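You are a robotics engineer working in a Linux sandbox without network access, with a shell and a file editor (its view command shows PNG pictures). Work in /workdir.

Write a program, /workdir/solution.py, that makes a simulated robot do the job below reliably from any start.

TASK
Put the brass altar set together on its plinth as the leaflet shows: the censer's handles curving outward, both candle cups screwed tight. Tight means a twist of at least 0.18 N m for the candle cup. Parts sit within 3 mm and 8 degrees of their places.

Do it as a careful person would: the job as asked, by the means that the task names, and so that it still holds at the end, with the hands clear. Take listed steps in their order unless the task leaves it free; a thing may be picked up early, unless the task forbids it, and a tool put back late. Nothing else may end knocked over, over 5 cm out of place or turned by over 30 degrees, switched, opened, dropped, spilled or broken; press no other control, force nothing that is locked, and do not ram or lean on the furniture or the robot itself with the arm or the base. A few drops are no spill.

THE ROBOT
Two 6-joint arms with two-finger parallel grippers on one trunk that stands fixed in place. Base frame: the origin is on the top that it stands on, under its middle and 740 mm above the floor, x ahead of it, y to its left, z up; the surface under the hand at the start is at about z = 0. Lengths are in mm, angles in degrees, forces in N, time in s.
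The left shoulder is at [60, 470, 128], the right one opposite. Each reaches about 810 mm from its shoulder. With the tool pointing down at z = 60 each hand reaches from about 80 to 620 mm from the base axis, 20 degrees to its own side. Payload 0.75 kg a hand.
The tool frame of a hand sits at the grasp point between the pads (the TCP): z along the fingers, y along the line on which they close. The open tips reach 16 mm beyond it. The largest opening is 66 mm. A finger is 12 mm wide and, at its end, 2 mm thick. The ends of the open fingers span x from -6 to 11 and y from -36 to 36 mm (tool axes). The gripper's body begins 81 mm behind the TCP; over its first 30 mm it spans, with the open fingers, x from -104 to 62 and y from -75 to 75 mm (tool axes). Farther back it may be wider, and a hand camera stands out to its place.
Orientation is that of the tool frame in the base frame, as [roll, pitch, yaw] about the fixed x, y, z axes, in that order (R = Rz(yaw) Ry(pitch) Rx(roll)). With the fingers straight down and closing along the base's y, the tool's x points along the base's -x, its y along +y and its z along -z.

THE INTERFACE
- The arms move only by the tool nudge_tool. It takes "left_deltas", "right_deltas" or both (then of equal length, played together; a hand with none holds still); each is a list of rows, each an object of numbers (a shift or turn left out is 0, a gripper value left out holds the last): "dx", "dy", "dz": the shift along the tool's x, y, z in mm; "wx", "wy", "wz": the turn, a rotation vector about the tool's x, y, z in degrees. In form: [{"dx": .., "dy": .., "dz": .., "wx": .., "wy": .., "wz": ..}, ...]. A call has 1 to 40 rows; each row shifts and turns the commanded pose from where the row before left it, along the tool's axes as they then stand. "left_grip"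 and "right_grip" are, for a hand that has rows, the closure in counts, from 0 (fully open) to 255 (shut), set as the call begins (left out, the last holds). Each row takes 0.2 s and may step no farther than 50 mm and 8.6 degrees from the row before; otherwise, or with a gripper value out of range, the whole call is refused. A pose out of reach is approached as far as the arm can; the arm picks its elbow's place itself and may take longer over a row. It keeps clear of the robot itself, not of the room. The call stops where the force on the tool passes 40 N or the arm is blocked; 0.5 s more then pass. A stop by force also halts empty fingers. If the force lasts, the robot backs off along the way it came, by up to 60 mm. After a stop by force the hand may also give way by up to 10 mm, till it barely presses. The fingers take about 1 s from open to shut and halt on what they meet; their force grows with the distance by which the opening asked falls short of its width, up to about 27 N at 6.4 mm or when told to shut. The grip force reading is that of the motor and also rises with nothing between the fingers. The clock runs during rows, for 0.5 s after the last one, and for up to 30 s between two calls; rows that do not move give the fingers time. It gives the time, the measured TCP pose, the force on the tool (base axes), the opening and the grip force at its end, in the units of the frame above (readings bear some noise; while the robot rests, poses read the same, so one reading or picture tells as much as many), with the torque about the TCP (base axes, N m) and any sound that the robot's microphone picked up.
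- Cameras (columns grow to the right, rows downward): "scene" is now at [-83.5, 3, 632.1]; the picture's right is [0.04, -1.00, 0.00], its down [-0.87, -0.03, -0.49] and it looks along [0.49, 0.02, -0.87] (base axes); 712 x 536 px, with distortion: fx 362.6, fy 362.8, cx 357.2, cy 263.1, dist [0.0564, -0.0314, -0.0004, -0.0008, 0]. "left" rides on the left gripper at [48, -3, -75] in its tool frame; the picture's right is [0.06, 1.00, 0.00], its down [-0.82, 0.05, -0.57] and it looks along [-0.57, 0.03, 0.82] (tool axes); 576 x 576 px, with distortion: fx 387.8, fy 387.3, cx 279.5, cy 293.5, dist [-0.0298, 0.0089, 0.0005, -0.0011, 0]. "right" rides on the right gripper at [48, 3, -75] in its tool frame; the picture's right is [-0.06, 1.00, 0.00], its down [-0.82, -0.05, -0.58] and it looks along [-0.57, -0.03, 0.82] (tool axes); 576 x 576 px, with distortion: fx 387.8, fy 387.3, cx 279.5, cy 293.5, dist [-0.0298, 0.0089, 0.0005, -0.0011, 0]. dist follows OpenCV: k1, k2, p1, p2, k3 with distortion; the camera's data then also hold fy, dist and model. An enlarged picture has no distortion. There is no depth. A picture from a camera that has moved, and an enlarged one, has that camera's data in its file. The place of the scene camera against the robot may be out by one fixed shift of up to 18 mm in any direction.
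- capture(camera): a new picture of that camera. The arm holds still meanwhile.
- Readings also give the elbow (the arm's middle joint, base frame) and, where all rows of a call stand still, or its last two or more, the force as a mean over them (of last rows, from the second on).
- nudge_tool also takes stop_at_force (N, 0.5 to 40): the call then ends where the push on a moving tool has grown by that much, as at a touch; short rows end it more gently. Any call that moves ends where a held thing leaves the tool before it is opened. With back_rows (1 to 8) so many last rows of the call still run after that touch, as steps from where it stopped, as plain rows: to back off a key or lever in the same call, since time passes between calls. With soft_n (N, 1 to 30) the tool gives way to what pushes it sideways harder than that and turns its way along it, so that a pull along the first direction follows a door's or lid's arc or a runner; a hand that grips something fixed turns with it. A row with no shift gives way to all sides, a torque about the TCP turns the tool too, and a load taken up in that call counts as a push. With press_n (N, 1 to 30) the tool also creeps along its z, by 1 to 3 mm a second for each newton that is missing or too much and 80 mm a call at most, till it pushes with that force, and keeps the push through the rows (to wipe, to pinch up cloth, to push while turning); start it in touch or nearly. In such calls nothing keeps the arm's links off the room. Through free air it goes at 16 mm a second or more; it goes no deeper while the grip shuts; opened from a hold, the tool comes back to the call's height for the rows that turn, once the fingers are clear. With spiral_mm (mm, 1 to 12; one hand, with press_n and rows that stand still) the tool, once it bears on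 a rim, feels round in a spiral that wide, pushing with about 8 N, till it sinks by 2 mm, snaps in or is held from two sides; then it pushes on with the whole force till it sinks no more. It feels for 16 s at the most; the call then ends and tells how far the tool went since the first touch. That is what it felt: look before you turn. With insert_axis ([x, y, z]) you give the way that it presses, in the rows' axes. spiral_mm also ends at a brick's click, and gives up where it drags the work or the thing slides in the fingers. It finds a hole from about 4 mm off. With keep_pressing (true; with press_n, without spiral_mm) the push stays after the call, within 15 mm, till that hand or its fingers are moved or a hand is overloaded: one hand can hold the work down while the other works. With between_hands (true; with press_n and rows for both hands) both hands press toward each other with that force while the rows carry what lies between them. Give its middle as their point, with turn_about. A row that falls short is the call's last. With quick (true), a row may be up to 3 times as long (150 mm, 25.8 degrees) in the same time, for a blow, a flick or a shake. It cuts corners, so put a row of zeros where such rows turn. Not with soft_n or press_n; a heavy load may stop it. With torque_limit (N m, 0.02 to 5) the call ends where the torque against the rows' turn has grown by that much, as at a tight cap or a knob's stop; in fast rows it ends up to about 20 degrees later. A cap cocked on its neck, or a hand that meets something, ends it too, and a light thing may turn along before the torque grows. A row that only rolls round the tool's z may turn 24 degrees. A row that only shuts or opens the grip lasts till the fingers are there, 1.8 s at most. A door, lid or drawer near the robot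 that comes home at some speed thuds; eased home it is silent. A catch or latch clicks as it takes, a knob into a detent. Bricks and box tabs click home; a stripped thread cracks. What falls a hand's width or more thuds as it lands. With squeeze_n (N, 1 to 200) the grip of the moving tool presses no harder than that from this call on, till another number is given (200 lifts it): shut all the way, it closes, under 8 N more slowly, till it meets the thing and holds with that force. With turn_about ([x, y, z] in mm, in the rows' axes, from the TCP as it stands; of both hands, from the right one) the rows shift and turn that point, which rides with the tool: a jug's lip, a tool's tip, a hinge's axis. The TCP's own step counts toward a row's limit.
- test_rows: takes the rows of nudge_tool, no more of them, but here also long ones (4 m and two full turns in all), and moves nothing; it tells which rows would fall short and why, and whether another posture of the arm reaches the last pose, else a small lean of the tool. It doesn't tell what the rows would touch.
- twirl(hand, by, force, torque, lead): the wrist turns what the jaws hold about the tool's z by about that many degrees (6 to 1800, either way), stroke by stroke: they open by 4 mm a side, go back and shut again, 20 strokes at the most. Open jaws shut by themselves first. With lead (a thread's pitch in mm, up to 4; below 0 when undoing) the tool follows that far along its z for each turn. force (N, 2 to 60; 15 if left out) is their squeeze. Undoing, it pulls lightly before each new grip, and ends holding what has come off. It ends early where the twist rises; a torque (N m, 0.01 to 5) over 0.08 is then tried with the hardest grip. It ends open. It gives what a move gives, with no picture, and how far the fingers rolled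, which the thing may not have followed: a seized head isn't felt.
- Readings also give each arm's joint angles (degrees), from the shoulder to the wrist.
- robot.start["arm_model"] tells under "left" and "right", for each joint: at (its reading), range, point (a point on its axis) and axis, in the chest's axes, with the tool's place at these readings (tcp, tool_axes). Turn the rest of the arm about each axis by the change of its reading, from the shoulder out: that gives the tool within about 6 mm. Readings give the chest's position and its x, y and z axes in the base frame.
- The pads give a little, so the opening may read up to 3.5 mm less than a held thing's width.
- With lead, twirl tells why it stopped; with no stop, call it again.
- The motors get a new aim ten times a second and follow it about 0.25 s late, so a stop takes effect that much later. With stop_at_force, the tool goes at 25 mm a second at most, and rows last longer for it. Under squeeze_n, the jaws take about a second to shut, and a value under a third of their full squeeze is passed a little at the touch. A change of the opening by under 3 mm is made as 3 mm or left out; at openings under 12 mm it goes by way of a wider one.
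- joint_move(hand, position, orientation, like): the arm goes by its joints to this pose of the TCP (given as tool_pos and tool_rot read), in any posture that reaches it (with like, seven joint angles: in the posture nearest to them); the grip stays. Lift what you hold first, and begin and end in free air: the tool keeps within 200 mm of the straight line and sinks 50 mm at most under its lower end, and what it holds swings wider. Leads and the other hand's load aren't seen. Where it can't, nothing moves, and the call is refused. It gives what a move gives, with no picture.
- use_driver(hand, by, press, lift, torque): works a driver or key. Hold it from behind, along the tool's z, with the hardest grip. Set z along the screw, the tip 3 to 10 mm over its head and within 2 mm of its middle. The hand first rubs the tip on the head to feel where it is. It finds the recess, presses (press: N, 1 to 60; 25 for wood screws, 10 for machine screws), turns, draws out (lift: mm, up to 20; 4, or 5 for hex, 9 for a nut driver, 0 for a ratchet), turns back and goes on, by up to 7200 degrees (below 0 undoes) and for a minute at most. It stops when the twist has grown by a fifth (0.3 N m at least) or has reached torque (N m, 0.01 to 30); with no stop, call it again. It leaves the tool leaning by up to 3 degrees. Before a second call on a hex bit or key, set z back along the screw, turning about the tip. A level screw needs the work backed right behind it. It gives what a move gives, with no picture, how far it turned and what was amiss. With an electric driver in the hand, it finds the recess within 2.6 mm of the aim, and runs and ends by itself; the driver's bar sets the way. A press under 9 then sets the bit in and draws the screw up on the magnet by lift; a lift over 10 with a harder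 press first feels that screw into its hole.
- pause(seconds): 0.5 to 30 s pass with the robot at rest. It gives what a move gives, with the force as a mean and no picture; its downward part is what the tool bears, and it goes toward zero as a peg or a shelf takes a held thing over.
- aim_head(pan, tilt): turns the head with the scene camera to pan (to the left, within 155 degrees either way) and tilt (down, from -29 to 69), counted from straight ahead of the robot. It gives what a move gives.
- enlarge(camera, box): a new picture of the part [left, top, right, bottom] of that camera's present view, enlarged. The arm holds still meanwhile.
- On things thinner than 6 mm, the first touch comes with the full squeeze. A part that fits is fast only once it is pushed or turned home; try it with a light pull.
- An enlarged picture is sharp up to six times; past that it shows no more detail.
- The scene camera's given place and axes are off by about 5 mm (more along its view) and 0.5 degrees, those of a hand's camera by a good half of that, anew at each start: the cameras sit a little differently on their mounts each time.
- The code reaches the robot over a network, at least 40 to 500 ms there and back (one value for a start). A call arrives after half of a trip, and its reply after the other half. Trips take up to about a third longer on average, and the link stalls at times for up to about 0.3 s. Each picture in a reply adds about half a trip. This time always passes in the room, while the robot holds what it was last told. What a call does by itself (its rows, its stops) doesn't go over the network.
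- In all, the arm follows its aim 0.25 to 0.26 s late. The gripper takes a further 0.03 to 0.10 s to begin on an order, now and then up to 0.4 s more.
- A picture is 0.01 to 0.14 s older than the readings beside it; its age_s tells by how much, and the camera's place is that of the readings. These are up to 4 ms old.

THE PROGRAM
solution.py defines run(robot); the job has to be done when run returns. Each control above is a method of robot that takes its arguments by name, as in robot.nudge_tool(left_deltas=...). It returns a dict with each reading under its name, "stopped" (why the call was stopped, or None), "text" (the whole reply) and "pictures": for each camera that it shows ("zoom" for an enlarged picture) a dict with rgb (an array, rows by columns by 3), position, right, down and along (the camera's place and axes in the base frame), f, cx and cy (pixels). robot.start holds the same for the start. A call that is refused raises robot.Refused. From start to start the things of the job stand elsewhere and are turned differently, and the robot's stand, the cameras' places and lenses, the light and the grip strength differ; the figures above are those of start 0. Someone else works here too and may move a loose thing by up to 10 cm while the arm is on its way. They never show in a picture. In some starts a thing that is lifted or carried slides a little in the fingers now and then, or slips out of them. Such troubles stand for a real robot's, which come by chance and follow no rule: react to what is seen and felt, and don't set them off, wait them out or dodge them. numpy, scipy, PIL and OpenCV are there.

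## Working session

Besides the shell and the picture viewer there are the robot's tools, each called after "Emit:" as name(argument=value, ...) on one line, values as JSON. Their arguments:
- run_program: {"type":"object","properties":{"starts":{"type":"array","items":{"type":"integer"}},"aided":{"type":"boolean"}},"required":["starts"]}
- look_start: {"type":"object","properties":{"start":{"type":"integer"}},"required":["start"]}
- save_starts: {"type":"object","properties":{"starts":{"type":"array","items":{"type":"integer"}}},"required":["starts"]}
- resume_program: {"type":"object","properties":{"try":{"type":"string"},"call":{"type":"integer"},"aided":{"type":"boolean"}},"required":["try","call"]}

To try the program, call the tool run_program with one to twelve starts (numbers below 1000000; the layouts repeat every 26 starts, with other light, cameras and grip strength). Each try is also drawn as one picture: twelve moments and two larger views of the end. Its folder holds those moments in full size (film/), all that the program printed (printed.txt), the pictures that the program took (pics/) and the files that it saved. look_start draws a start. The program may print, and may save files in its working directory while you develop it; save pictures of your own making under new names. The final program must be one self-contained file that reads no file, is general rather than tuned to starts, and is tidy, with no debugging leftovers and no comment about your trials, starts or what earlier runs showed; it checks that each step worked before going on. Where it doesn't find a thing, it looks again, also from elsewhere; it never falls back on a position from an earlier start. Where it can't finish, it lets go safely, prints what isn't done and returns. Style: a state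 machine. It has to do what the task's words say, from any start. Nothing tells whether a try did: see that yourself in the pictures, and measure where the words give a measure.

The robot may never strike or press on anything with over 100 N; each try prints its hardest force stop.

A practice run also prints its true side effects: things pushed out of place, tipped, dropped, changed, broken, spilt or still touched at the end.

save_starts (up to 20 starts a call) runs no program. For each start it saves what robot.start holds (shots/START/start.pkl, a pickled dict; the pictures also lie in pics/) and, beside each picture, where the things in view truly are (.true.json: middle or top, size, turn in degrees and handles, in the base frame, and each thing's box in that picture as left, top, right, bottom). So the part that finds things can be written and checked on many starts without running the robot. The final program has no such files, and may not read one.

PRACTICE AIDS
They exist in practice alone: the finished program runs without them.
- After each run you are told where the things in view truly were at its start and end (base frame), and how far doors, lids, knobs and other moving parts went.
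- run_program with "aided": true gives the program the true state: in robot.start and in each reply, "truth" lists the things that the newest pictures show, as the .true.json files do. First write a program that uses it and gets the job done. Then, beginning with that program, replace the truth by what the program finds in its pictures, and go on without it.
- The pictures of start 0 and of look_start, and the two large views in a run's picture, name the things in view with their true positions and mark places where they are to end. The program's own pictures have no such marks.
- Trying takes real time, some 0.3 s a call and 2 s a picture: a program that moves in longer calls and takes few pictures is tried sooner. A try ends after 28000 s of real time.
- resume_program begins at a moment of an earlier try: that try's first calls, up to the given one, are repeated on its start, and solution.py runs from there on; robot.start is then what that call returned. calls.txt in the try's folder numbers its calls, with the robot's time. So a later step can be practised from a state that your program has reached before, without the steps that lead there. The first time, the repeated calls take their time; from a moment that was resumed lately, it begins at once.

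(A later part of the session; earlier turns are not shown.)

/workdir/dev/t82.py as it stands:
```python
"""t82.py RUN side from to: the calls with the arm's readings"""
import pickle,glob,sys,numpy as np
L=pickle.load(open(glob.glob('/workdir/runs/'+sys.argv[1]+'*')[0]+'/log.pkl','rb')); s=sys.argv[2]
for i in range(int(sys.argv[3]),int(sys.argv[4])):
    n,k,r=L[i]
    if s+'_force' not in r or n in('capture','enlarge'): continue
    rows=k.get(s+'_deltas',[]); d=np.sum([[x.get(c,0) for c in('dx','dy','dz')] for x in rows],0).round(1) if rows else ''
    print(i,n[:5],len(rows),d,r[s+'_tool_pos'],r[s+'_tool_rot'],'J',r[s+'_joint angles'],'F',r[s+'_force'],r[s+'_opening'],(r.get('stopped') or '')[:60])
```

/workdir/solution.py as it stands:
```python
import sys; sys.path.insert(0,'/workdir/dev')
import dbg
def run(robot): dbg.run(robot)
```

View /tmp/x.png

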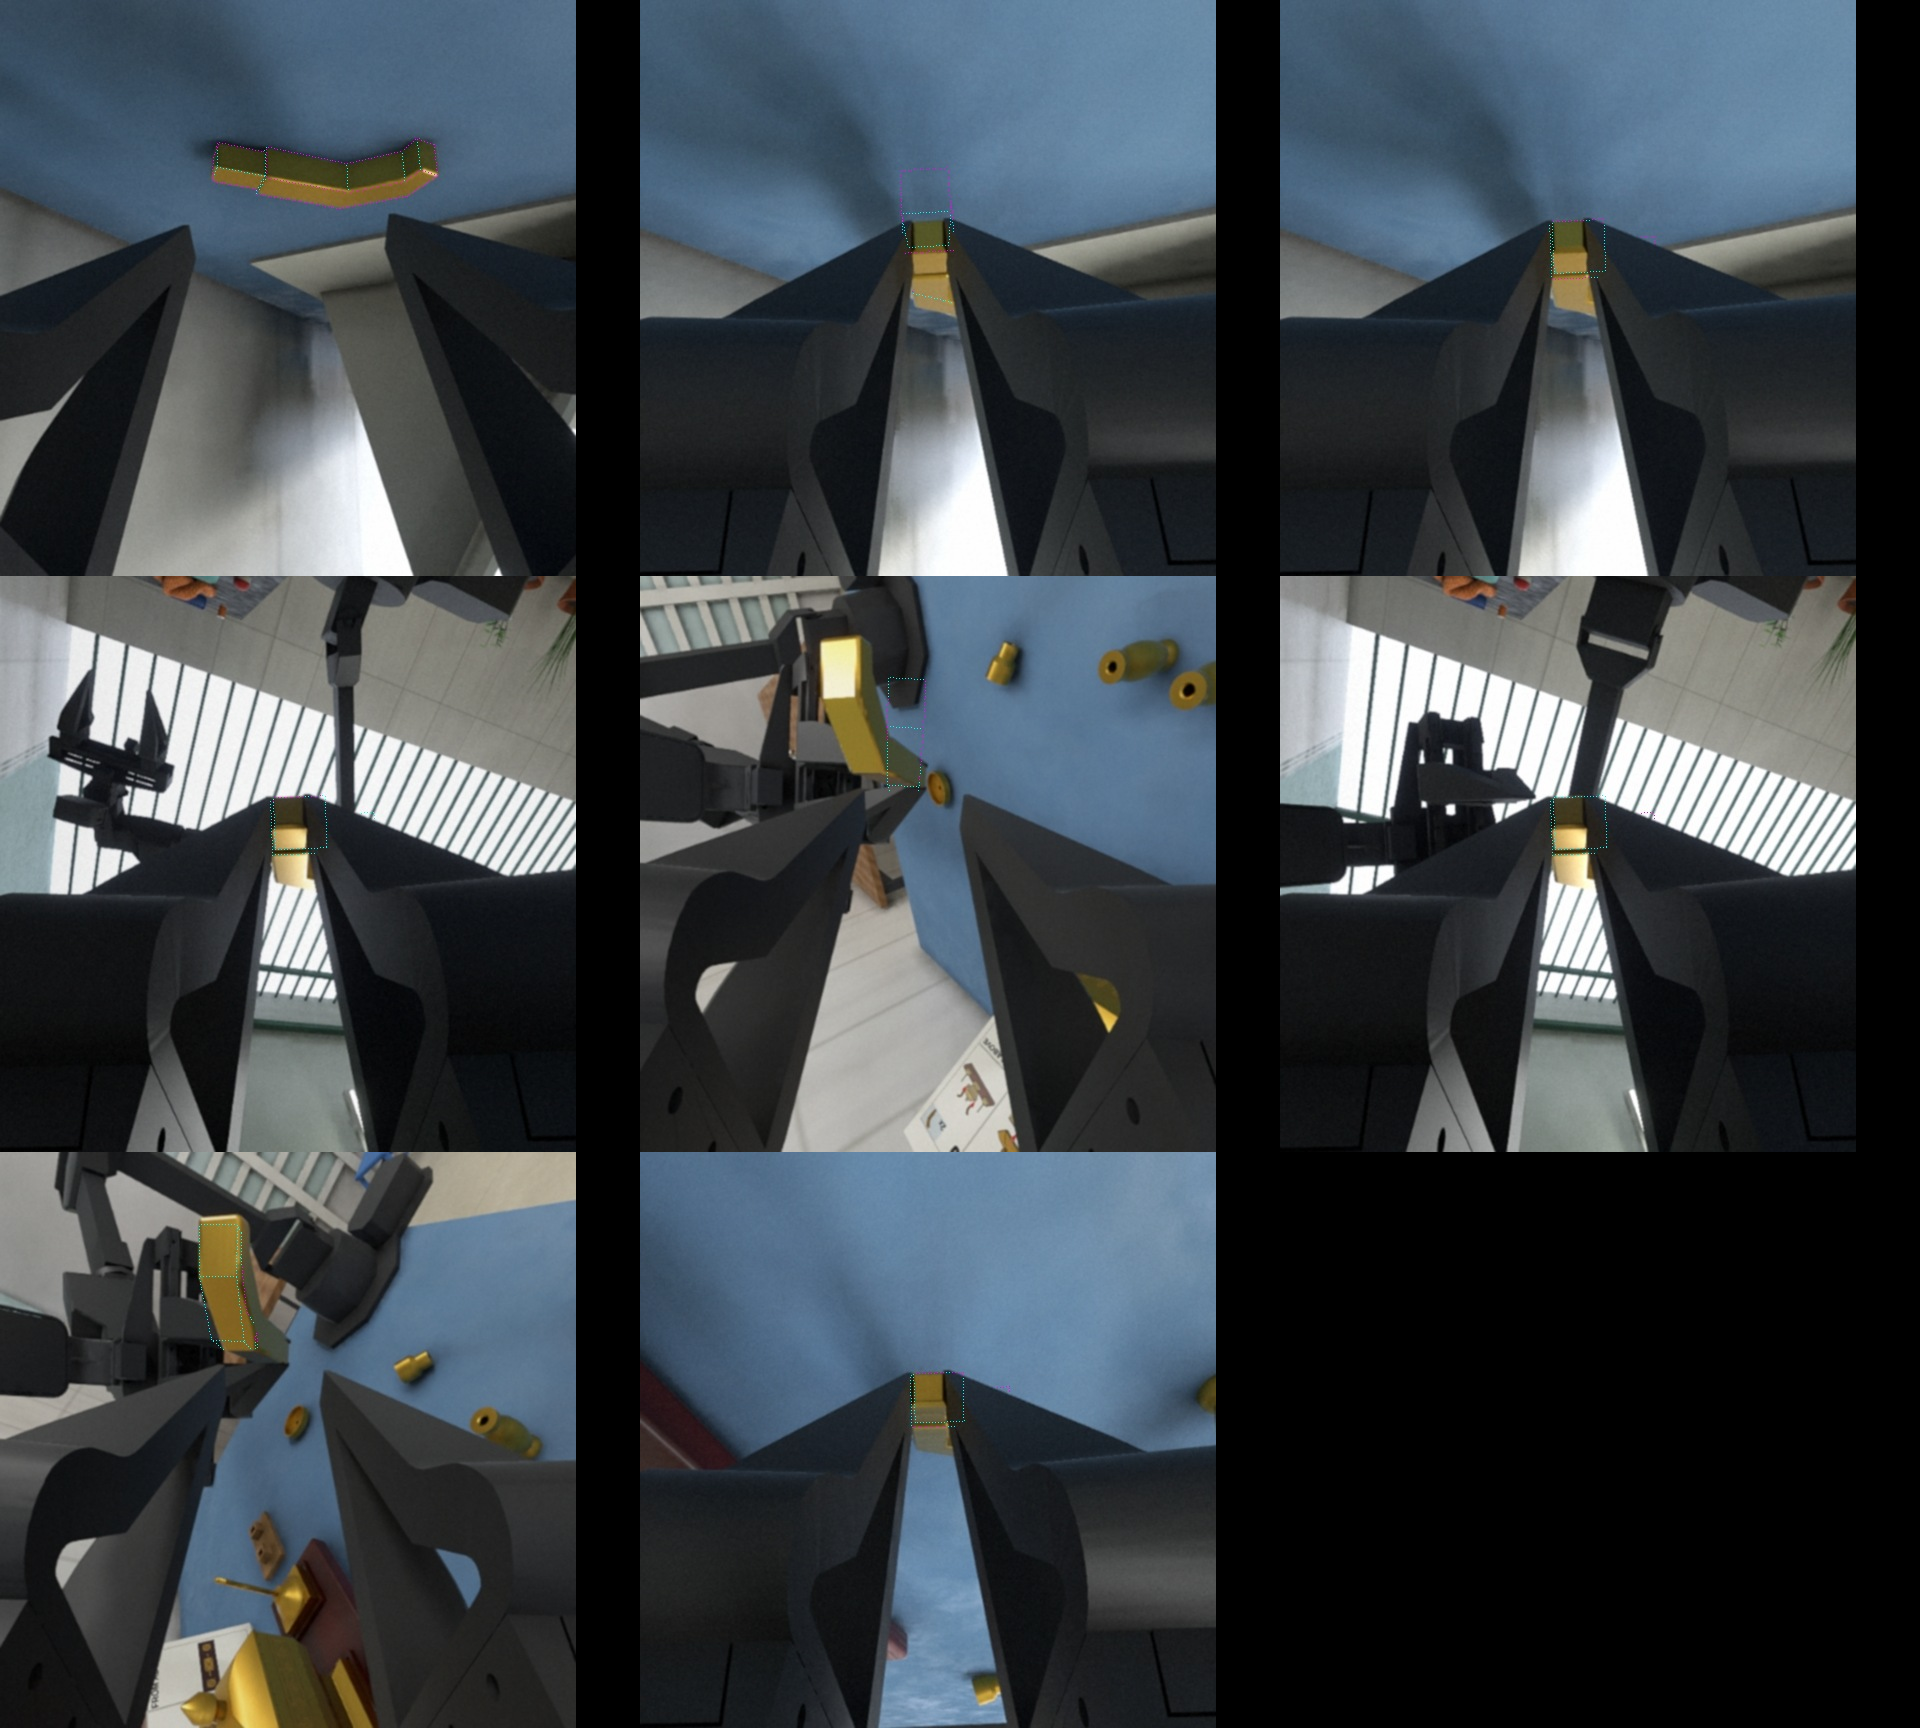

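```bash
cd /workdir/dev && python t82.py 029_start146 right 330 347 | cut -c1-190; cat ../src/b_shapes.py | sed -n 95,202p
```

```text
330 nudge 1 [0. 0. 0.] [668.9, -310.6, 56.6] [-179.2, 41.7, -112.1] J [3.8, 49.4, 0.0, 54.5, 42.2, 61.7, -79.8] F [-12.8, -1.4, 1.1] 51.0 
334 nudge 4 [ 1.1 -2.4 17.6] [674.5, -303.4, 42.6] [-179.7, 41.4, -112.6] J [4.6, 52.1, 0.0, 51.9, 41.9, 61.3, -78.7] F [-20.0, -1.6, 0.4] 51.0 
335 nudge 5 [-0.6 -0.4 16.1] [678.9, -292.4, 31.2] [180.0, 41.3, -112.7] J [5.6, 54.7, 0.0, 49.1, 41.6, 61.1, -77.6] F [-19.9, -2.5, 2.0] 51.0 
336 nudge 2 [-0.5 -0.3  4. ] [680.6, -288.8, 29.6] [-179.9, 41.4, -112.7] J [6.0, 55.4, 0.0, 48.0, 41.4, 61.1, -77.1] F [-21.3, -2.9, 2.6] 51.0 
337 nudge 2 [ 1.  -1.   2.2] [682.0, -288.4, 29.3] [-179.8, 41.5, -112.6] J [6.0, 55.8, 0.0, 47.5, 41.4, 61.1, -77.0] F [-19.7, -2.6, 3.8] 51.0 
338 nudge 2 [2.1 2.8 4.6] [683.8, -288.0, 28.1] [-179.4, 41.9, -113.0] J [6.0, 55.7, 0.0, 48.0, 41.9, 60.0, -77.2] F [4.4, -2.2, 6.9] 51.0 
339 nudge 3 [-2.3 -0.9  0.1] [684.1, -287.4, 28.3] [-179.5, 41.9, -112.9] J [6.1, 56.0, 0.0, 47.4, 41.8, 60.4, -77.0] F [-19.0, -4.1, 4.5] 51.0 
340 nudge 3 [ 0. -0.  2.] [684.8, -286.7, 27.8] [-179.5, 41.9, -112.9] J [6.1, 56.3, 0.0, 47.0, 41.8, 60.5, -76.9] F [-19.9, -4.1, 6.1] 51.0 
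341 nudge 3 [ 0.   0.1 -0. ] [685.6, -286.1, 27.4] [-179.6, 42.0, -112.7] J [6.1, 56.7, 0.0, 46.2, 41.8, 60.9, -76.8] F [-22.4, -2.7, 3.7] 51.0 
342 nudge 3 [3.3 1.7 3.1] [685.7, -285.7, 27.1] [-179.6, 42.3, -113.0] J [6.1, 56.5, 0.0, 46.7, 42.2, 60.4, -76.9] F [15.0, -1.6, 11.2] 51.2 
343 nudge 3 [1.7 1.9 1.6] [685.5, -285.7, 26.9] [179.8, 42.1, -113.9] J [6.2, 56.5, 0.0, 46.7, 42.0, 60.5, -76.1] F [-7.0, -2.4, 8.0] 50.5 
344 nudge 1 [0. 0. 0.] [680.7, -281.5, 21.1] [179.5, 41.2, -112.7] J [6.7, 56.9, 0.0, 46.7, 41.2, 61.1, -76.5] F [5.0, -1.0, 8.3] 8.0 
345 nudge 6 [-38.6  -3.1 -42.4] [678.5, -283.2, 39.3] [179.2, 40.3, -112.4] J [6.6, 55.6, 0.0, 45.4, 39.6, 63.9, -74.5] F [7.9, 0.9, -6.2] 8.0 
            T = pose(np.array([np.cross(y, z), y, z]).T, pinch.point) @ shift(-PINCH[0], 0, pinch.overlap - FINGERTIP)
            points, opened = apply(inverse(T), self.mesh.cloud), opening_for(pinch.width)
            if (finger_distances(points, pinch.width, pinch.width).min() > -0.3 and hand_distances(points).min() > 10
                    and all(finger_distances(points + back * UP, opened, opened).min() > 2.5 for back in (10, 25, 45))):
                found.append((T, pinch.width, pinch.cost))
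        return Grasps(*map(np.array, zip(*found)))

    @cached_property
    def handovers(self):
        """Pairs of grasps, the second from above, that two hands can have at once, with the part's turn between."""
        poses, widths, costs = self.grasps
        turns = spin("z", [90, 270]) if self.round else self.copies
        found = []
        gives, takes = np.flatnonzero(costs < 1), np.flatnonzero((costs < 1) & (poses[:, 2, 2] < -0.8))
        for give, take, turn in itertools.product(gives, takes, turns):
            T = inverse(poses[take]) @ inverse(turn) @ poses[give]
            if abs(T[1, 1]) < 0.1 and T[2, 2] < 0.2 and (give + take) % 2 == 0:
                fingers = np.vstack([mesh.cloud + (0, sign * y / 2, 0) for y in (widths[give], opening_for(widths[give]))
                                     for mesh, sign in zip(FINGER_ENDS + FINGER_ROOTS, (1, -1, 1, -1))])
                fingers, hand = apply(T, fingers[::3]), apply(T, HAND.cloud[::3])
                room = finger_distances(np.vstack([fingers, hand]), widths[take], opening_for(widths[take])).min()
                if room > 5 and min(hand_distances(hand).min() - 15, hand_distances(fingers).min()) > 15:
                    found.append((give, take, turn, 5 / room))
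        return Handovers(*map(np.array, zip(*found))) if found else None


PLINTH = Kind("plinth", 1, Mesh(
    "red wood", slab(370, 110, 24, 5), plinth_frame(-FRAME_PITCH, 52), plinth_frame(0, 72),
    plinth_frame(FRAME_PITCH, 52), spacing=4), 2)

BLOCK = Kind("handle block", 1, Mesh(
    "light wood", slab(110, 50, 10, 1), *(socket(x, 20.4, 10, 24, 9.9, 13) for x in (-28.2, 28.2))), 2)

LEAFLET = Kind("leaflet", 1, Mesh(
    "paper", stack([(0, -213, 213, -96, 96), (265, -213, 213, -76, -72)]), spacing=12), 1)

FOOT = Kind("candlestick foot", 2, Mesh(
    "brass", loft([(52, 52, 0), (52, 52, 16)]), lathe([(24, 16), (21.6, 21), (10.6, 26.8), (9, 33.5)], 32),
    lathe([(2.9, 33.5), (2.9, 107.5), (1.9, 109)], 16)),
    4, [Pinch((0, 0, 48), Y_AXIS, 6), Pinch((0, 0, 48), (1, 1, 0), 6, 0.1)],
    [UPRIGHT], [spin("y", 90), spin("y", 104.6)])

STAND = Kind("censer stand", 1, Mesh(
    "brass", loft([(72, 52, 0), (72, 52, 15.7), (48.2, 36.3, 26), (48.2, 36.3, 38), (40.2, 28.2, 38), (37.2, 25.2, 36.5),
                   (37.2, 25.2, 26)])),
    2, [Pinch((0, 0, 33), Y_AXIS, 36), Pinch((0, 0, 33), X_AXIS, 48, 0.3), Pinch((0, 0, 8), Y_AXIS, 52, 0.9)],
    [UPRIGHT], [UPSIDE_DOWN, spin("x", 90), spin("x", 109), spin("y", 90), spin("y", 118)])

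BOWL = Kind("censer bowl", 1, Mesh(
    "brass", loft([(36, 24, 0), (36, 24, 12), (48, 36, 12), (83, 51.6, 23.5), (94.3, 56.2, 36.3), (94.3, 56.2, 72),
                   (90.2, 52.1, 72), (90.2, 52.1, 36)]),
    *(socket(x, 16.1, 34.4, 54, 9.7, 16) for x in (-LUG_PITCH, LUG_PITCH)),
    *(loft([(5, 12, 34.4), (5, 12, 53.5)], x) for x in (-49.3, 49.3))),
    2, [Pinch((0, 0, 58), Y_AXIS, 56), Pinch((0, 0, 6), X_AXIS, 36, 0.5, 4), Pinch((0, 8, 5), X_AXIS, 36, 0.8, 4),
        Pinch((0, -8, 5), X_AXIS, 36, 0.8, 4)],
    [UPRIGHT], [UPSIDE_DOWN, spin("x", 59.6), spin("x", 79.8), spin("y", 35)])

LID = Kind("censer lid", 1, Mesh(
    "brass", loft([(88, 49, 0), (88, 49, 6), (96, 57.8, 6), (96, 57.8, 8.9), (59, 35.6, 23.2), (22, 20.4, 29.1)]),
    lathe([(5.9, 29.1), (5.9, 35.2), (9.4, 39.1), (9.6, 48), (0.9, 60.4)])),
    2, [Pinch((0, 0, 44), rot(UP * a) @ Y_AXIS, 19) for a in (0, 45, 90, 135)] + [Pinch((0, 0, 2), Y_AXIS, 49, 0.5, 3)],
    [UPRIGHT], [spin("x", 116), spin("y", 132)])

HANDLE = Kind("censer handle", 2, Mesh(
    "brass", bent_bar([((5.7, 16), (-5.7, 16)), ((5.9, 46), (-5.7, 49)), ((18.8, 60.1), (10.5, 67)),
                       ((26.1, 60.5), (25.2, 67.9))], 11.6), loft([(9, 9, 0), (9, 9, 16)])),
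    1, [Pinch((0, 0, 26), X_AXIS, 11.5, overlap=4), Pinch((4, 0, 53), Y_AXIS, 12), Pinch((0, 0, 38), X_AXIS, 11.5, 1, 4),
        Pinch((0, 0, 7), X_AXIS, 9, 1.5, 3), Pinch((7.8, 0, 56), (0.73, 0, -0.68), 10.8, 1.5, 2.5)],
    [spin("x", 90), spin("x", -90)], [spin("y", -90), spin("y", 70.4)])

STEM = Kind("candlestick stem", 2, Mesh(
    "brass", tube([(4.55, 0), (10.6, 0), (10.25, 4.2), (8, 8), (11.8, 18), (12.8, 28), (11.8, 38), (8, 48),
                   (10.25, 51.8), (10.6, 56), (4.55, 56), (3.5, 55), (3.5, 1)])),
    None, [Pinch((0, 0, 29), Y_AXIS, 25.3), Pinch((0, 0, 28), UP, 56, 1.5)],
    [UPRIGHT], [spin("y", 94)])

DISH = Kind("drip dish", 2, Mesh(
    "brass", tube([(4.5, 0), (16, 0), (29, 5.9), (29, 16), (26.4, 16), (26.4, 7.4), (3.5, 7.9), (3.5, 1)], 40)),
    None, [Pinch((0, 0, 11), Y_AXIS, 58), Pinch((0, 0, 9), Y_AXIS, 58, 0.5, 4.5)],
    [UPRIGHT], [UPSIDE_DOWN])

CUP = Kind("candle cup", 2, Mesh(
    "brass", lathe([(3.2, 12), (3.2, 1.1), (4.3, 0), (8.8, 0), (8.8, 13), (13.15, 18), (13.15, 36),
                    (10.15, 36), (10.15, 20)])),
    None, [Pinch((0, 0, 26), Y_AXIS, 26.6), Pinch((0, 0, 18), UP, 36, 1.5)],
    [spin("y", 76), UPRIGHT], [UPSIDE_DOWN])

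# A place takes one part of a kind. Its seat is given in the frame of the place that bears it
# (None for the plinth), and the part enters it from above over the given depth.
Place = namedtuple("Place", "kind bearer seat depth")
PLACES = {
    "first foot": Place(FOOT, None, shift(-FRAME_PITCH, 0, 24), 6),
    "second foot": Place(FOOT, None, shift(FRAME_PITCH, 0, 24), 6),
    "stand": Place(STAND, None, shift(z=24), 6),
    "bowl": Place(BOWL, "stand", shift(z=26), 12),
    "lid": Place(LID, "bowl", shift(z=66), 6),
    "first handle": Place(HANDLE, "bowl", shift(-LUG_PITCH, 0, 38) @ spin("z", 180), 16),
    "second handle": Place(HANDLE, "bowl", shift(LUG_PITCH, 0, 38), 16),
    "first stem": Place(STEM, "first foot", shift(z=33.5), 75.5),
    "second stem": Place(STEM, "second foot", shift(z=33.5), 75.5),
    "first dish": Place(DISH, "first foot", shift(z=89.5), 19.5),
    "second dish": Place(DISH, "second foot", shift(z=89.5), 19.5),
    "first cup": Place(CUP, "first foot", shift(z=100.4), 8.6),
    "second cup": Place(CUP, "second foot", shift(z=100.4), 8.6),
}
# A cup's seat is where its thread begins; screwed tight, it sits this much lower.
THREAD = 2.9
PARTS = [FOOT, STAND, BOWL, LID, HANDLE, STEM, DISH, CUP]
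```

```bash
cd /workdir/dev && cat > t100.py <<'E'
"""Twist margins per cup from the traces."""
import glob,sys,re,numpy as np
for tag in sys.argv[1:]:
  for run in sorted(glob.glob('/workdir/runs/'+tag+'*')):
    cups=[]
    for l in open(run+'/trace.txt'):
        if l.strip().startswith('stroke'): cups.append([l.split()[1][0]+l.split()[3],[]])
        if l.strip().startswith('twist') and cups: cups[-1][1].append(list(map(int,l.split()[1:])))
    for who,st in cups:
        flat=sum(st,[])
        if len(flat)<40 or max(flat)<20: continue
        run_=np.array(flat[:-25]); 
        print(run.split('_')[-1][5:],who,'n',len(st),'base %.1f sd %.1f'%(run_.mean(),run_.std()),'|',' '.join(map(str,st[-2][-9:])),'|',' '.join(map(str,st[-1][-9:])))
E
python t100.py 027 029
```

```text
112 r30 n 12 base 2.7 sd 5.7 | 7 9 23 -1 15 20 18 22 26 | 33
112 l0 n 13 base 6.4 sd 4.2 | 22 21 15 13 11 5 37 | 33
113 r30 n 16 base 2.2 sd 4.9 | 29 27 31 | 11 21 30
113 l0 n 7 base 6.4 sd 2.6 | 7 7 15 20 16 14 24 25 26 | 4 5 2 36
114 l0 n 8 base 6.0 sd 2.8 | 6 13 16 18 21 18 23 25 34 | 40
114 r20 n 12 base 2.1 sd 4.2 | 9 9 8 11 25 11 13 16 31 | 27 20 13 12 9 -1 29
115 r0 n 7 base 5.7 sd 2.2 | 7 5 6 9 9 20 20 25 30 | 8 -4 14 37
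115 l0 n 8 base 5.9 sd 3.1 | 22 31 26 | 31 34
116 r20 n 16 base 6.1 sd 6.5 | 21 23 14 9 5 16 35 | 21 23 23 33
116 l0 n 8 base 5.4 sd 2.1 | 7 11 6 17 15 17 20 28 31 | 21 9 7 7 26 30 37
117 l10 n 9 base 4.9 sd 2.8 | 23 16 21 18 13 9 3 26 31 | 30 30 27
117 l0 n 7 base 5.7 sd 2.8 | 6 7 8 3 2 13 16 24 39 | 14 12 13 6 35
118 l0 n 7 base 5.4 sd 2.7 | 9 7 11 2 9 16 18 25 34 | 24 23 21 15 3 10 34
118 r20 n 12 base 3.7 sd 5.8 | 5 -1 2 17 31 | 21 21 20 12 13 3 3 37
119 l0 n 8 base 5.5 sd 2.6 | 17 16 15 20 17 20 22 30 32 | 33
119 r10 n 10 base 5.3 sd 3.4 | 0 5 2 8 6 2 16 29 32 | 34
121 r20 n 12 base 3.5 sd 3.6 | 3 5 -1 7 9 3 11 24 38 | 17 14 6 33
121 l0 n 7 base 5.5 sd 3.0 | 15 18 15 18 5 9 -4 22 35 | 23 19 16 12 11 0 36
122 r10 n 9 base 4.4 sd 2.9 | -1 4 6 -1 10 12 20 22 32 | 3 -2 17 32
122 l0 n 7 base 4.8 sd 2.7 | 3 7 6 3 9 15 19 26 30 | 23 32
124 r20 n 12 base 7.4 sd 4.5 | 19 19 20 26 31 34 | 24 13 7 24 42
124 l0 n 8 base 5.7 sd 2.5 | 10 17 19 23 30 28 | 27 20 16 7 6 41
130 l0 n 8 base 5.9 sd 2.4 | 24 29 26 | 34
130 r20 n 13 base 5.0 sd 4.1 | 21 13 18 16 21 17 26 36 | 21 9 17 34
131 r10 n 10 base 5.1 sd 3.6 | 10 3 1 9 13 14 25 23 23 | 21 27 33
131 l0 n 7 base 6.8 sd 2.2 | 3 11 12 16 18 17 30 22 35 | 25 18 12 -3 42
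132 r20 n 12 base 3.6 sd 4.2 | 5 8 -3 7 15 16 25 27 33 | 25 17 16 8 5 -2 36
132 l0 n 11 base 6.5 sd 3.4 | 22 19 12 9 3 25 27 36 | 30 20 12 21 14 8 8 30 38
133 l30 n 12 base -1.1 sd 6.3 | -4 -3 -5 -2 1 1 15 24 25 | 12 22 28 25
133 l0 n 7 base 5.5 sd 2.6 | 5 2 13 17 17 22 25 20 31 | 15 10 17 5 3 30 35
134 l0 n 7 base 6.2 sd 2.3 | 10 11 12 18 15 20 26 28 32 | 9 23 35
134 r30 n 14 base 3.4 sd 5.6 | 35 | 27 42
135 r20 n 13 base 5.2 sd 4.4 | 10 13 23 17 12 12 23 27 28 | -2 16 27 36
135 l0 n 8 base 5.6 sd 2.5 | 13 14 6 10 13 28 30 35 | 40
136 l0 n 7 base 6.0 sd 3.0 | 8 7 1 7 14 19 23 32 32 | 5 18 34
136 r0 n 8 base 5.3 sd 2.5 | 4 7 -2 12 25 28 31 | 27 24 21
137 l0 n 8 base 4.0 sd 3.6 | 18 20 10 12 6 12 14 20 33 | 34
137 l0 n 8 base 5.4 sd 3.1 | 21 26 26 9 20 2 3 28 39 | 17 32 40
146 r0 n 9 base 5.1 sd 2.2 | 23 26 28 | 9 29 30 38
146 l0 n 8 base 5.4 sd 2.4 | 6 2 22 27 32 | 15 12 2 34
148 r10 n 9 base 5.0 sd 3.2 | 3 2 -1 2 7 12 17 30 25 | 32
149 l0 n 8 base 5.5 sd 2.2 | 16 18 14 15 15 19 18 27 31 | 32
149 r0 n 8 base 5.5 sd 1.9 | 14 4 8 13 19 15 22 25 29 | 5 5 9 32
151 r20 n 12 base 3.8 sd 4.8 | 4 2 6 3 8 7 23 25 23 | 27 28 22
151 l0 n 7 base 6.3 sd 2.3 | 6 12 6 9 19 21 25 25 32 | 30 36
```

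```bash
cd /workdir/runs && for r in 029_start151 029_start133 027_start113; do echo $r; grep -E "^      (stroke|twist)" $r/trace.txt | cut -c7-140 | awk '/stroke/{p=($4>=20)} p'; done
```

```text
029_start151
stroke right lean 20 470 340
twist 3 1 5 -1 -2 3 1 0 6 1 0 5 -1 2 9 -1 6
twist -1 -1 2 5 0 -1 1 -3 -1 5 8 2 6 4 9 4 12
twist -1 6 0 3 3 1 5 2 0 4 3 4 10 7 10 4 7 9
twist -2 -2 6 3 -5 3 -2 4 6 8 5 5 6 10 13 6 8 9 8
twist 4 5 -1 4 0 1 1 0 -4 -5 9 6 6 4 6 9 6
twist 1 -2 2 4 5 0 0 -4 3 -6 1 5 3 6 7 11 6
twist 7 16 14 14 3 12 14 6 5 7 6 4 2 7 8 10 10 7 7 11 6 14 11 7
twist 9 1 -2 -2 5 -3 6 4 4 10 1 4 4 7 11 9 7
twist -4 -8 -1 0 4 5 -5 -1 -8 1 3 1 10 12 11 4 10 10
twist -3 -2 -2 3 5 -1 -2 -2 -5 -1 1 2 4 7 2 -1 1
twist 5 13 0 1 2 4 2 6 3 8 7 23 25 23
twist 27 28 22
029_start133
stroke left lean 30 370 240
twist -1 1 8 -5 -2 -2 -5 8 0 1 -6 -3 2 7 5 2 6
twist 8 2 7 5 0 8 1 -2 1 -2 -4 -2 5 -6 -2 -4 10
twist -2 -7 -12 -7 -11 -3 -9 1 -8 -12 -9 -6 -4 -2 10 10 7
twist 14 1 9 3 2 0 4 3 8 1 4 9 10 8 12 9 13 2 15 -1 11 1
twist -4 -7 -1 0 -10 1 1 1 -5 -10 -2 -15 7 0 -7 -2 -1
twist 1 -4 -3 -13 2 -4 -3 -3 2 -7 -5 -11 -6 -3 -8 -8 -5
twist -4 -12 -20 -2 -9 -3 -2 3 0 -4 -5 -5 8 2 6 8 4
twist 2 3 -7 -2 -1 1 -2 -2 6 -4 -6 -8 -4 -6 0 5 -7
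twist 0 -4 -7 -12 1 -1 -6 -1 -6 -2 -7 -10 7 8 9 -8 -3 -1
twist -5 0 -8 -9 -5 -7 -1 -4 -4 -10 -6 -9 -5 -2 -7 12 -3
twist -11 -10 -8 -6 -3 1 -3 -4 -3 -5 -2 1 1 15 24 25
twist 12 22 28 25
027_start113
stroke right lean 30 460 360
twist 1 -6 -1 1 3 8 10 6 0 3 5 2 2 6
twist -9 2 -3 -2 -1 2 5 5 2 5 2 4 7 3
twist 1 -10 -7 -2 -8 -3 -4 4 2 5 3 5 3 8
twist -5 -2 -4 -1 4 4 2 2 -1 -7 1 -2 -6 2
twist -1 -7 -7 -8 -5 -2 0 -3 2 0 0 2 9 3
twist 7 -2 -5 -1 3 5 6 4 4 4 4 8 19 11
twist 0 2 -1 2 0 4 2 8 7 4 4 7 3 10
twist -11 2 -3 -2 0 -1 0 -1 -4 4 2 5 1 11
twist 7 2 1 -5 -3 -1 0 4 1 9 7 6 4 7
twist -7 -1 -6 -2 3 -1 0 4 3 11 3 2 9 8
twist 8 -1 -4 3 3 3 2 8 3 4 10 5 8 13
twist -3 4 -6 4 0 6 11 5 10 9 0 5 5 6 7
twist 2 7 14 3 -2 4 9 2 3 6 9 0 2 7
twist -6 0 3 1 -4 6 6 8 8 9 12 19 18 16 18 15 9 -2 23
twist 29 27 31
twist 11 21 30
```

```bash
cd /workdir && cat build.py && python build.py && wc -l solution.py && sed -n 1,310p solution.py
```

```text
"""Joins src/*.py into solution.py."""
import glob,re
text=''.join(re.sub(r'^from [a-z]_\w+ import \*\n','',open(f).read(),flags=re.M) for f in sorted(glob.glob('/workdir/src/*.py')))
open('/workdir/solution.py','w').write(text); compile(text,'solution.py','exec'); print(len(text.splitlines()),'lines')
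2350 lines
2350 solution.py
import copy
import itertools
from collections import namedtuple
from contextlib import suppress
from functools import cached_property

import cv2
import numpy as np
from scipy.spatial import KDTree
from scipy.spatial.transform import Rotation


# ---------------------------------------------------------------- poses (mm, degrees)

UP = np.array([0.0, 0.0, 1.0])


def rot(vector):
    """The rotation matrix of a rotation vector."""
    return cv2.Rodrigues(np.radians(np.asarray(vector, float)))[0]


def rotvec(R):
    return np.degrees(Rotation.from_matrix(R).as_rotvec())


def spin(axis, angle):
    """The pose, or poses, turned by the angle about x, y or z."""
    angle = np.radians(angle)
    T = np.zeros(np.shape(angle) + (4, 4))
    i = "xyz".index(axis)
    j, k = (i + 1) % 3, (i + 2) % 3
    T[..., i, i] = T[..., 3, 3] = 1
    T[..., j, j] = T[..., k, k] = np.cos(angle)
    T[..., k, j] = np.sin(angle)
    T[..., j, k] = -T[..., k, j]
    return T


def pose(R=np.eye(3), p=(0, 0, 0)):
    T = np.zeros(np.broadcast_shapes(np.shape(R)[:-2], np.shape(p)[:-1]) + (4, 4))
    T[..., :3, :3], T[..., :3, 3], T[..., 3, 3] = R, p, 1
    return T


def shift(x=0.0, y=0.0, z=0.0):
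    return pose(p=np.stack(np.broadcast_arrays(x, y, z), axis=-1))


def inverse(T):
    R = np.swapaxes(T[..., :3, :3], -1, -2)
    return pose(R, -(R @ T[..., :3, 3:])[..., 0])


def apply(T, points):
    return np.asarray(points) @ T[:3, :3].T + T[:3, 3]


def from_twist(twist):
    return pose(rot(twist[3:]), twist[:3])


def to_twist(T):
    return np.concatenate([T[..., :3, 3], rotvec(T[..., :3, :3])], axis=-1)


def blend(A, B, f):
    """The pose at fraction f of the straight way from A to B."""
    turn = rotvec(A[:3, :3].T @ B[:3, :3])
    return pose(A[:3, :3] @ rot(turn * f), A[:3, 3] + (B[:3, 3] - A[:3, 3]) * f)


def gap(A, B):
    """The distance and the angle between poses."""
    cosine = (np.sum(A[..., :3, :3] * B[..., :3, :3], axis=(-1, -2)) - 1) / 2
    return np.linalg.norm(A[..., :3, 3] - B[..., :3, 3], axis=-1), np.degrees(np.arccos(np.clip(cosine, -1, 1)))


def unit(v):
    v = np.asarray(v, float)
    return v / np.maximum(np.linalg.norm(v, axis=-1, keepdims=True), 1e-12)


def angle_between(a, b):
    return np.degrees(np.arccos(np.clip(np.sum(unit(a) * unit(b), axis=-1), -1, 1)))


def swing(a, b):
    """The smallest rotation that turns direction a into direction b."""
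    return rot(unit(np.cross(a, b)) * angle_between(a, b))


def heading(v):
    return np.degrees(np.arctan2(v[..., 1], v[..., 0]))


def orthonormal(R):
    U, _, Vt = np.linalg.svd(R)
    return U @ Vt


# ---------------------------------------------------------------- meshes

def skin(rings):
    """A closed solid through rings of equally many points, anticlockwise seen from above."""
    rings = np.asarray(rings, float)
    count, n = rings.shape[:2]
    faces = []
    for k in range(count - 1):
        for i in range(n):
            a, b = k * n + i, k * n + (i + 1) % n
            faces += [(a, b, b + n), (a, b + n, a + n)]
    last = (count - 1) * n
    for i in range(1, n - 1):
        faces += [(0, i + 1, i), (last, last + i, last + i + 1)]
    return rings.reshape(-1, 3), np.array(faces)


def stack(sections):
    """A solid through rectangles given as (z, x from, x to, y from, y to)."""
    return skin([[(x1, y1, z), (x0, y1, z), (x0, y0, z), (x1, y0, z)] for z, x0, x1, y0, y1 in sections])


def loft(sections, x=0.0):
    """A solid through rectangles given as (length, width, z), centred at x."""
    return stack([(z, x - a / 2, x + a / 2, -b / 2, b / 2) for a, b, z in sections])


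def slab(length, width, height, radius):
    """A box with rounded edges."""
    arc = np.radians(np.linspace(0, 90, 5))
    around = np.concatenate([arc + k * np.pi / 2 for k in range(4)])
    corners = np.repeat([(1, 1), (-1, 1), (-1, -1), (1, -1)], len(arc), axis=0) * (np.array([length, width]) / 2 - radius)
    lower = [(radius * max(np.sin(a), 0.05), radius * (1 - np.cos(a))) for a in arc]
    profile = lower + [(r, height - z) for r, z in lower[::-1]]
    return skin([np.c_[corners + r * np.c_[np.cos(around), np.sin(around)], np.full(len(around), z)] for r, z in profile])


def lathe(profile, segments=24):
    """A turned solid whose profile is given as (radius, z)."""
    t = np.arange(segments) * 2 * np.pi / segments
    return skin([np.c_[r * np.cos(t), r * np.sin(t), np.full(segments, z)] for r, z in profile])


def tube(profile, segments=24):
    """A turned solid with a bore: its profile is a closed loop."""
    vertices, faces = lathe(profile + profile[:1], segments)
    count = len(profile) * segments
    return vertices[:count], faces[:2 * count] % count


def bent_bar(sides, thickness):
    """A flat bar in the xz plane through pairs of (outer, inner) points."""
    h = thickness / 2
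    return skin([[(a[0], h, a[1]), (b[0], h, b[1]), (b[0], -h, b[1]), (a[0], -h, a[1])] for a, b in sides])


class Mesh:
    """Solids of one material, the main one first, with what is needed to draw them and to keep clear of them."""

    def __init__(self, material, *solids, spacing=3.0):
        self.material, self.spacing = material, spacing
        offsets = np.cumsum([0] + [len(v) for v, _ in solids])
        self.vertices = np.vstack([v for v, _ in solids])
        self.faces = np.vstack([f + o for (_, f), o in zip(solids, offsets)])
        a, b, c = self.vertices[self.faces.T]
        self.normals = unit(np.cross(b - a, c - a))
        owners = {}
        for k, face in enumerate(self.faces.tolist()):
            for i, j in zip(face, face[1:] + face[:1]):
                owners.setdefault((min(i, j), max(i, j)), []).append(k)
        edges, sides = np.array(list(owners)), np.array(list(owners.values()))
        bend = np.sum(self.normals[sides[:, 0]] * self.normals[sides[:, 1]], axis=1)
        keep = bend < 0.9999
        self.edges, self.sides, self.creased = edges[keep], sides[keep], bend[keep] < 0.88
        planes, (main_vertices, main_faces) = np.sum(a * self.normals, axis=1), solids[0]
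        self.exposed = ((main_vertices @ self.normals.T).max(0) < planes + 0.3) & (np.arange(len(a)) < len(main_faces))
        self.low, self.high = self.vertices.min(0), self.vertices.max(0)
        self.middle = (self.low + self.high) / 2
        self.radius = np.linalg.norm(self.vertices - self.middle, axis=1).max()

    @cached_property
    def cloud(self):
        """Points that cover the surface about a spacing apart."""
        points = []
        for corners in self.vertices[self.faces]:
            lengths = np.linalg.norm(corners - np.roll(corners, 1, axis=0), axis=1)
            a, b, tip = np.roll(corners, 1 - lengths.argmin(), axis=0)
            u, v = (np.linspace(0, 1, int(1.5 * n / self.spacing) + 2) for n in (lengths.min(), lengths.max()))
            base = a + (b - a) * u[:, None]
            points.append((base + (tip - base) * v[:, None, None]).reshape(-1, 3))
        points = np.vstack(points)
        return points[np.unique(np.floor(points / self.spacing), axis=0, return_index=True)[1]]

    @cached_property
    def sparse(self):
        return self.cloud[::1 + len(self.cloud) // 400]


# ---------------------------------------------------------------- the gripper

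FULL_OPENING = 66.0
FINGERTIP = 16.0
PINCH = np.array([2.5, 0.0, 10.0])
# Sections of a finger, with y counted from its pad, and the boxes of the hand, as (z, x, x, y, y).
FINGER_SECTIONS = np.array([(-72, -19, 19, 6, 26), (-52, -27, 28, 5.5, 26), (-32, -19.5, 17.3, 4.7, 23),
                            (-5, -9.7, 12, 2, 11), (FINGERTIP, -2.1, 7.9, 0, 1.5)])
HAND_BOXES = np.array([[(z, x0, x1, -y, y) for z in span] for span, x0, x1, y in [
    ((-105, -72), -20, 20, 75), ((-135, -80), -42, 32, 35), ((-95, -68), 36, 63, 16),
    ((-143, -91), -119, -40, 26), ((-200, -135), -36, 36, 36)]], float)
BOTH_FINGERS = FINGER_SECTIONS, FINGER_SECTIONS[:, [0, 1, 2, 4, 3]] * (1, 1, 1, -1, -1)
FINGER_ROOTS = [Mesh("black", stack(sections[:3]), spacing=5) for sections in BOTH_FINGERS]
FINGER_ENDS = [Mesh("black", stack(sections[2:])) for sections in BOTH_FINGERS]
HAND = Mesh("black", *map(stack, HAND_BOXES), spacing=8)


def opening_for(width):
    return min(width + 14, FULL_OPENING)


def finger_distances(points, closed, opened):
    """How far points in tool axes lie from the room that the fingers sweep between two openings."""
    x, y, z = points[..., 0], np.abs(points[..., 1]), points[..., 2]
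    x0, x1, y0, y1 = (np.interp(z, FINGER_SECTIONS[:, 0], column) for column in FINGER_SECTIONS.T[1:])
    return box_distances(np.maximum(x0 - x, x - x1), np.maximum(closed / 2 + y0 - y, y - opened / 2 - y1),
                         np.maximum(FINGER_SECTIONS[0, 0] - z, z - FINGERTIP))


def hand_distances(points):
    """How far points in tool axes lie from the gripper's body."""
    x, y, z = points[..., 0], np.abs(points[..., 1]), points[..., 2]
    return np.min([box_distances(np.maximum(x0 - x, x - x1), y - y1, np.maximum(z0 - z, z - z1))
                   for (z0, x0, x1, _, y1), (z1, *_) in HAND_BOXES], axis=0)


def box_distances(*beyond):
    """The signed distance from a box, given how far a point lies beyond its faces on each axis."""
    return np.sqrt(sum(np.maximum(d, 0) ** 2 for d in beyond)) + np.minimum(np.max(beyond, axis=0), 0)


# ---------------------------------------------------------------- the things on the table

FRAME_PITCH = 135.0
LUG_PITCH = 59.25


def plinth_frame(x, length):
    return loft([(length + 11.3, 63.3, 24), (length + 11.3, 63.3, 30), (length + 4.2, 56.2, 30),
                 (length + 1.2, 53.2, 28.5), (length + 1.2, 53.2, 24.01)], x)


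def socket(x, outer, bottom, top, inner, depth):
    return loft([(outer, outer, bottom), (outer, outer, top), (inner + 2.4, inner + 2.4, top),
                 (inner, inner, top - 1.2), (inner, inner, top - depth)], x)


# Where and along which line the fingers close, on what width, at what cost, and how far their tips pass the point.
Pinch = namedtuple("Pinch", "point closing width cost overlap", defaults=(0, 6))
Grasps = namedtuple("Grasps", "poses widths costs")
Handovers = namedtuple("Handovers", "gives takes turns costs")
X_AXIS, Y_AXIS = (1, 0, 0), (0, 1, 0)
UPRIGHT, UPSIDE_DOWN = np.eye(4), spin("y", 180)


class Kind:
    """A kind of thing: its shape, its symmetry, where it can be pinched and how it can lie."""

    def __init__(self, name, count, mesh, symmetry, pinches=(), steady=(UPRIGHT,), fallen=()):
        self.name, self.count, self.mesh, self.pinches = name, count, mesh, pinches
        self.round = symmetry is None
        self.copies = spin("z", np.linspace(0, 360, symmetry or 24, endpoint=False))
        tumbled = [spin("y", tilt) @ spin("z", turn) for tilt in np.arange(1, 11) * 18 for turn in np.linspace(
            0, 360 / len(self.copies), 1 + int(15 * np.sin(np.radians(tilt)) / len(self.copies)), endpoint=False)]
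        self.steady, self.fallen, self.tumbled = ([self.settled(T) for T in rests] for rests in (steady, fallen, tumbled))

    def settled(self, T):
        """The thing turned as in T and lying on the table with its middle over the origin."""
        x, y, _ = apply(T, self.mesh.middle)
        return shift(-x, -y, -apply(T, self.mesh.vertices)[:, 2].min()) @ T

    @cached_property
    def grasps(self):
        """The tool poses, in the part's frame, that the open hand can reach and at which only the pads touch it."""
        found = []
        for pinch, side, angle in itertools.product(self.pinches, (1, -1), range(0, 360, 10)):
            y = side * unit(pinch.closing)
            end_to_end = abs(y[2]) > 0.9
            if end_to_end and angle:
                continue
            z = rot(y * angle) @ unit(np.cross(y, np.cross(y, X_AXIS if end_to_end else UP)))
            T = pose(np.array([np.cross(y, z), y, z]).T, pinch.point) @ shift(-PINCH[0], 0, pinch.overlap - FINGERTIP)
            points, opened = apply(inverse(T), self.mesh.cloud), opening_for(pinch.width)
            if (finger_distances(points, pinch.width, pinch.width).min() > -0.3 and hand_distances(points).min() > 10
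                    and all(finger_distances(points + back * UP, opened, opened).min() > 2.5 for back in (10, 25, 45))):
                found.append((T, pinch.width, pinch.cost))
        return Grasps(*map(np.array, zip(*found)))

    @cached_property
    def handovers(self):
        """Pairs of grasps, the second from above, that two hands can have at once, with the part's turn between."""
        poses, widths, costs = self.grasps
        turns = spin("z", [90, 270]) if self.round else self.copies
        found = []
        gives, takes = np.flatnonzero(costs < 1), np.flatnonzero((costs < 1) & (poses[:, 2, 2] < -0.8))
        for give, take, turn in itertools.product(gives, takes, turns):
            T = inverse(poses[take]) @ inverse(turn) @ poses[give]
            if abs(T[1, 1]) < 0.1 and T[2, 2] < 0.2 and (give + take) % 2 == 0:
                fingers = np.vstack([mesh.cloud + (0, sign * y / 2, 0) for y in (widths[give], opening_for(widths[give]))
                                     for mesh, sign in zip(FINGER_ENDS + FINGER_ROOTS, (1, -1, 1, -1))])
                fingers, hand = apply(T, fingers[::3]), apply(T, HAND.cloud[::3])
```

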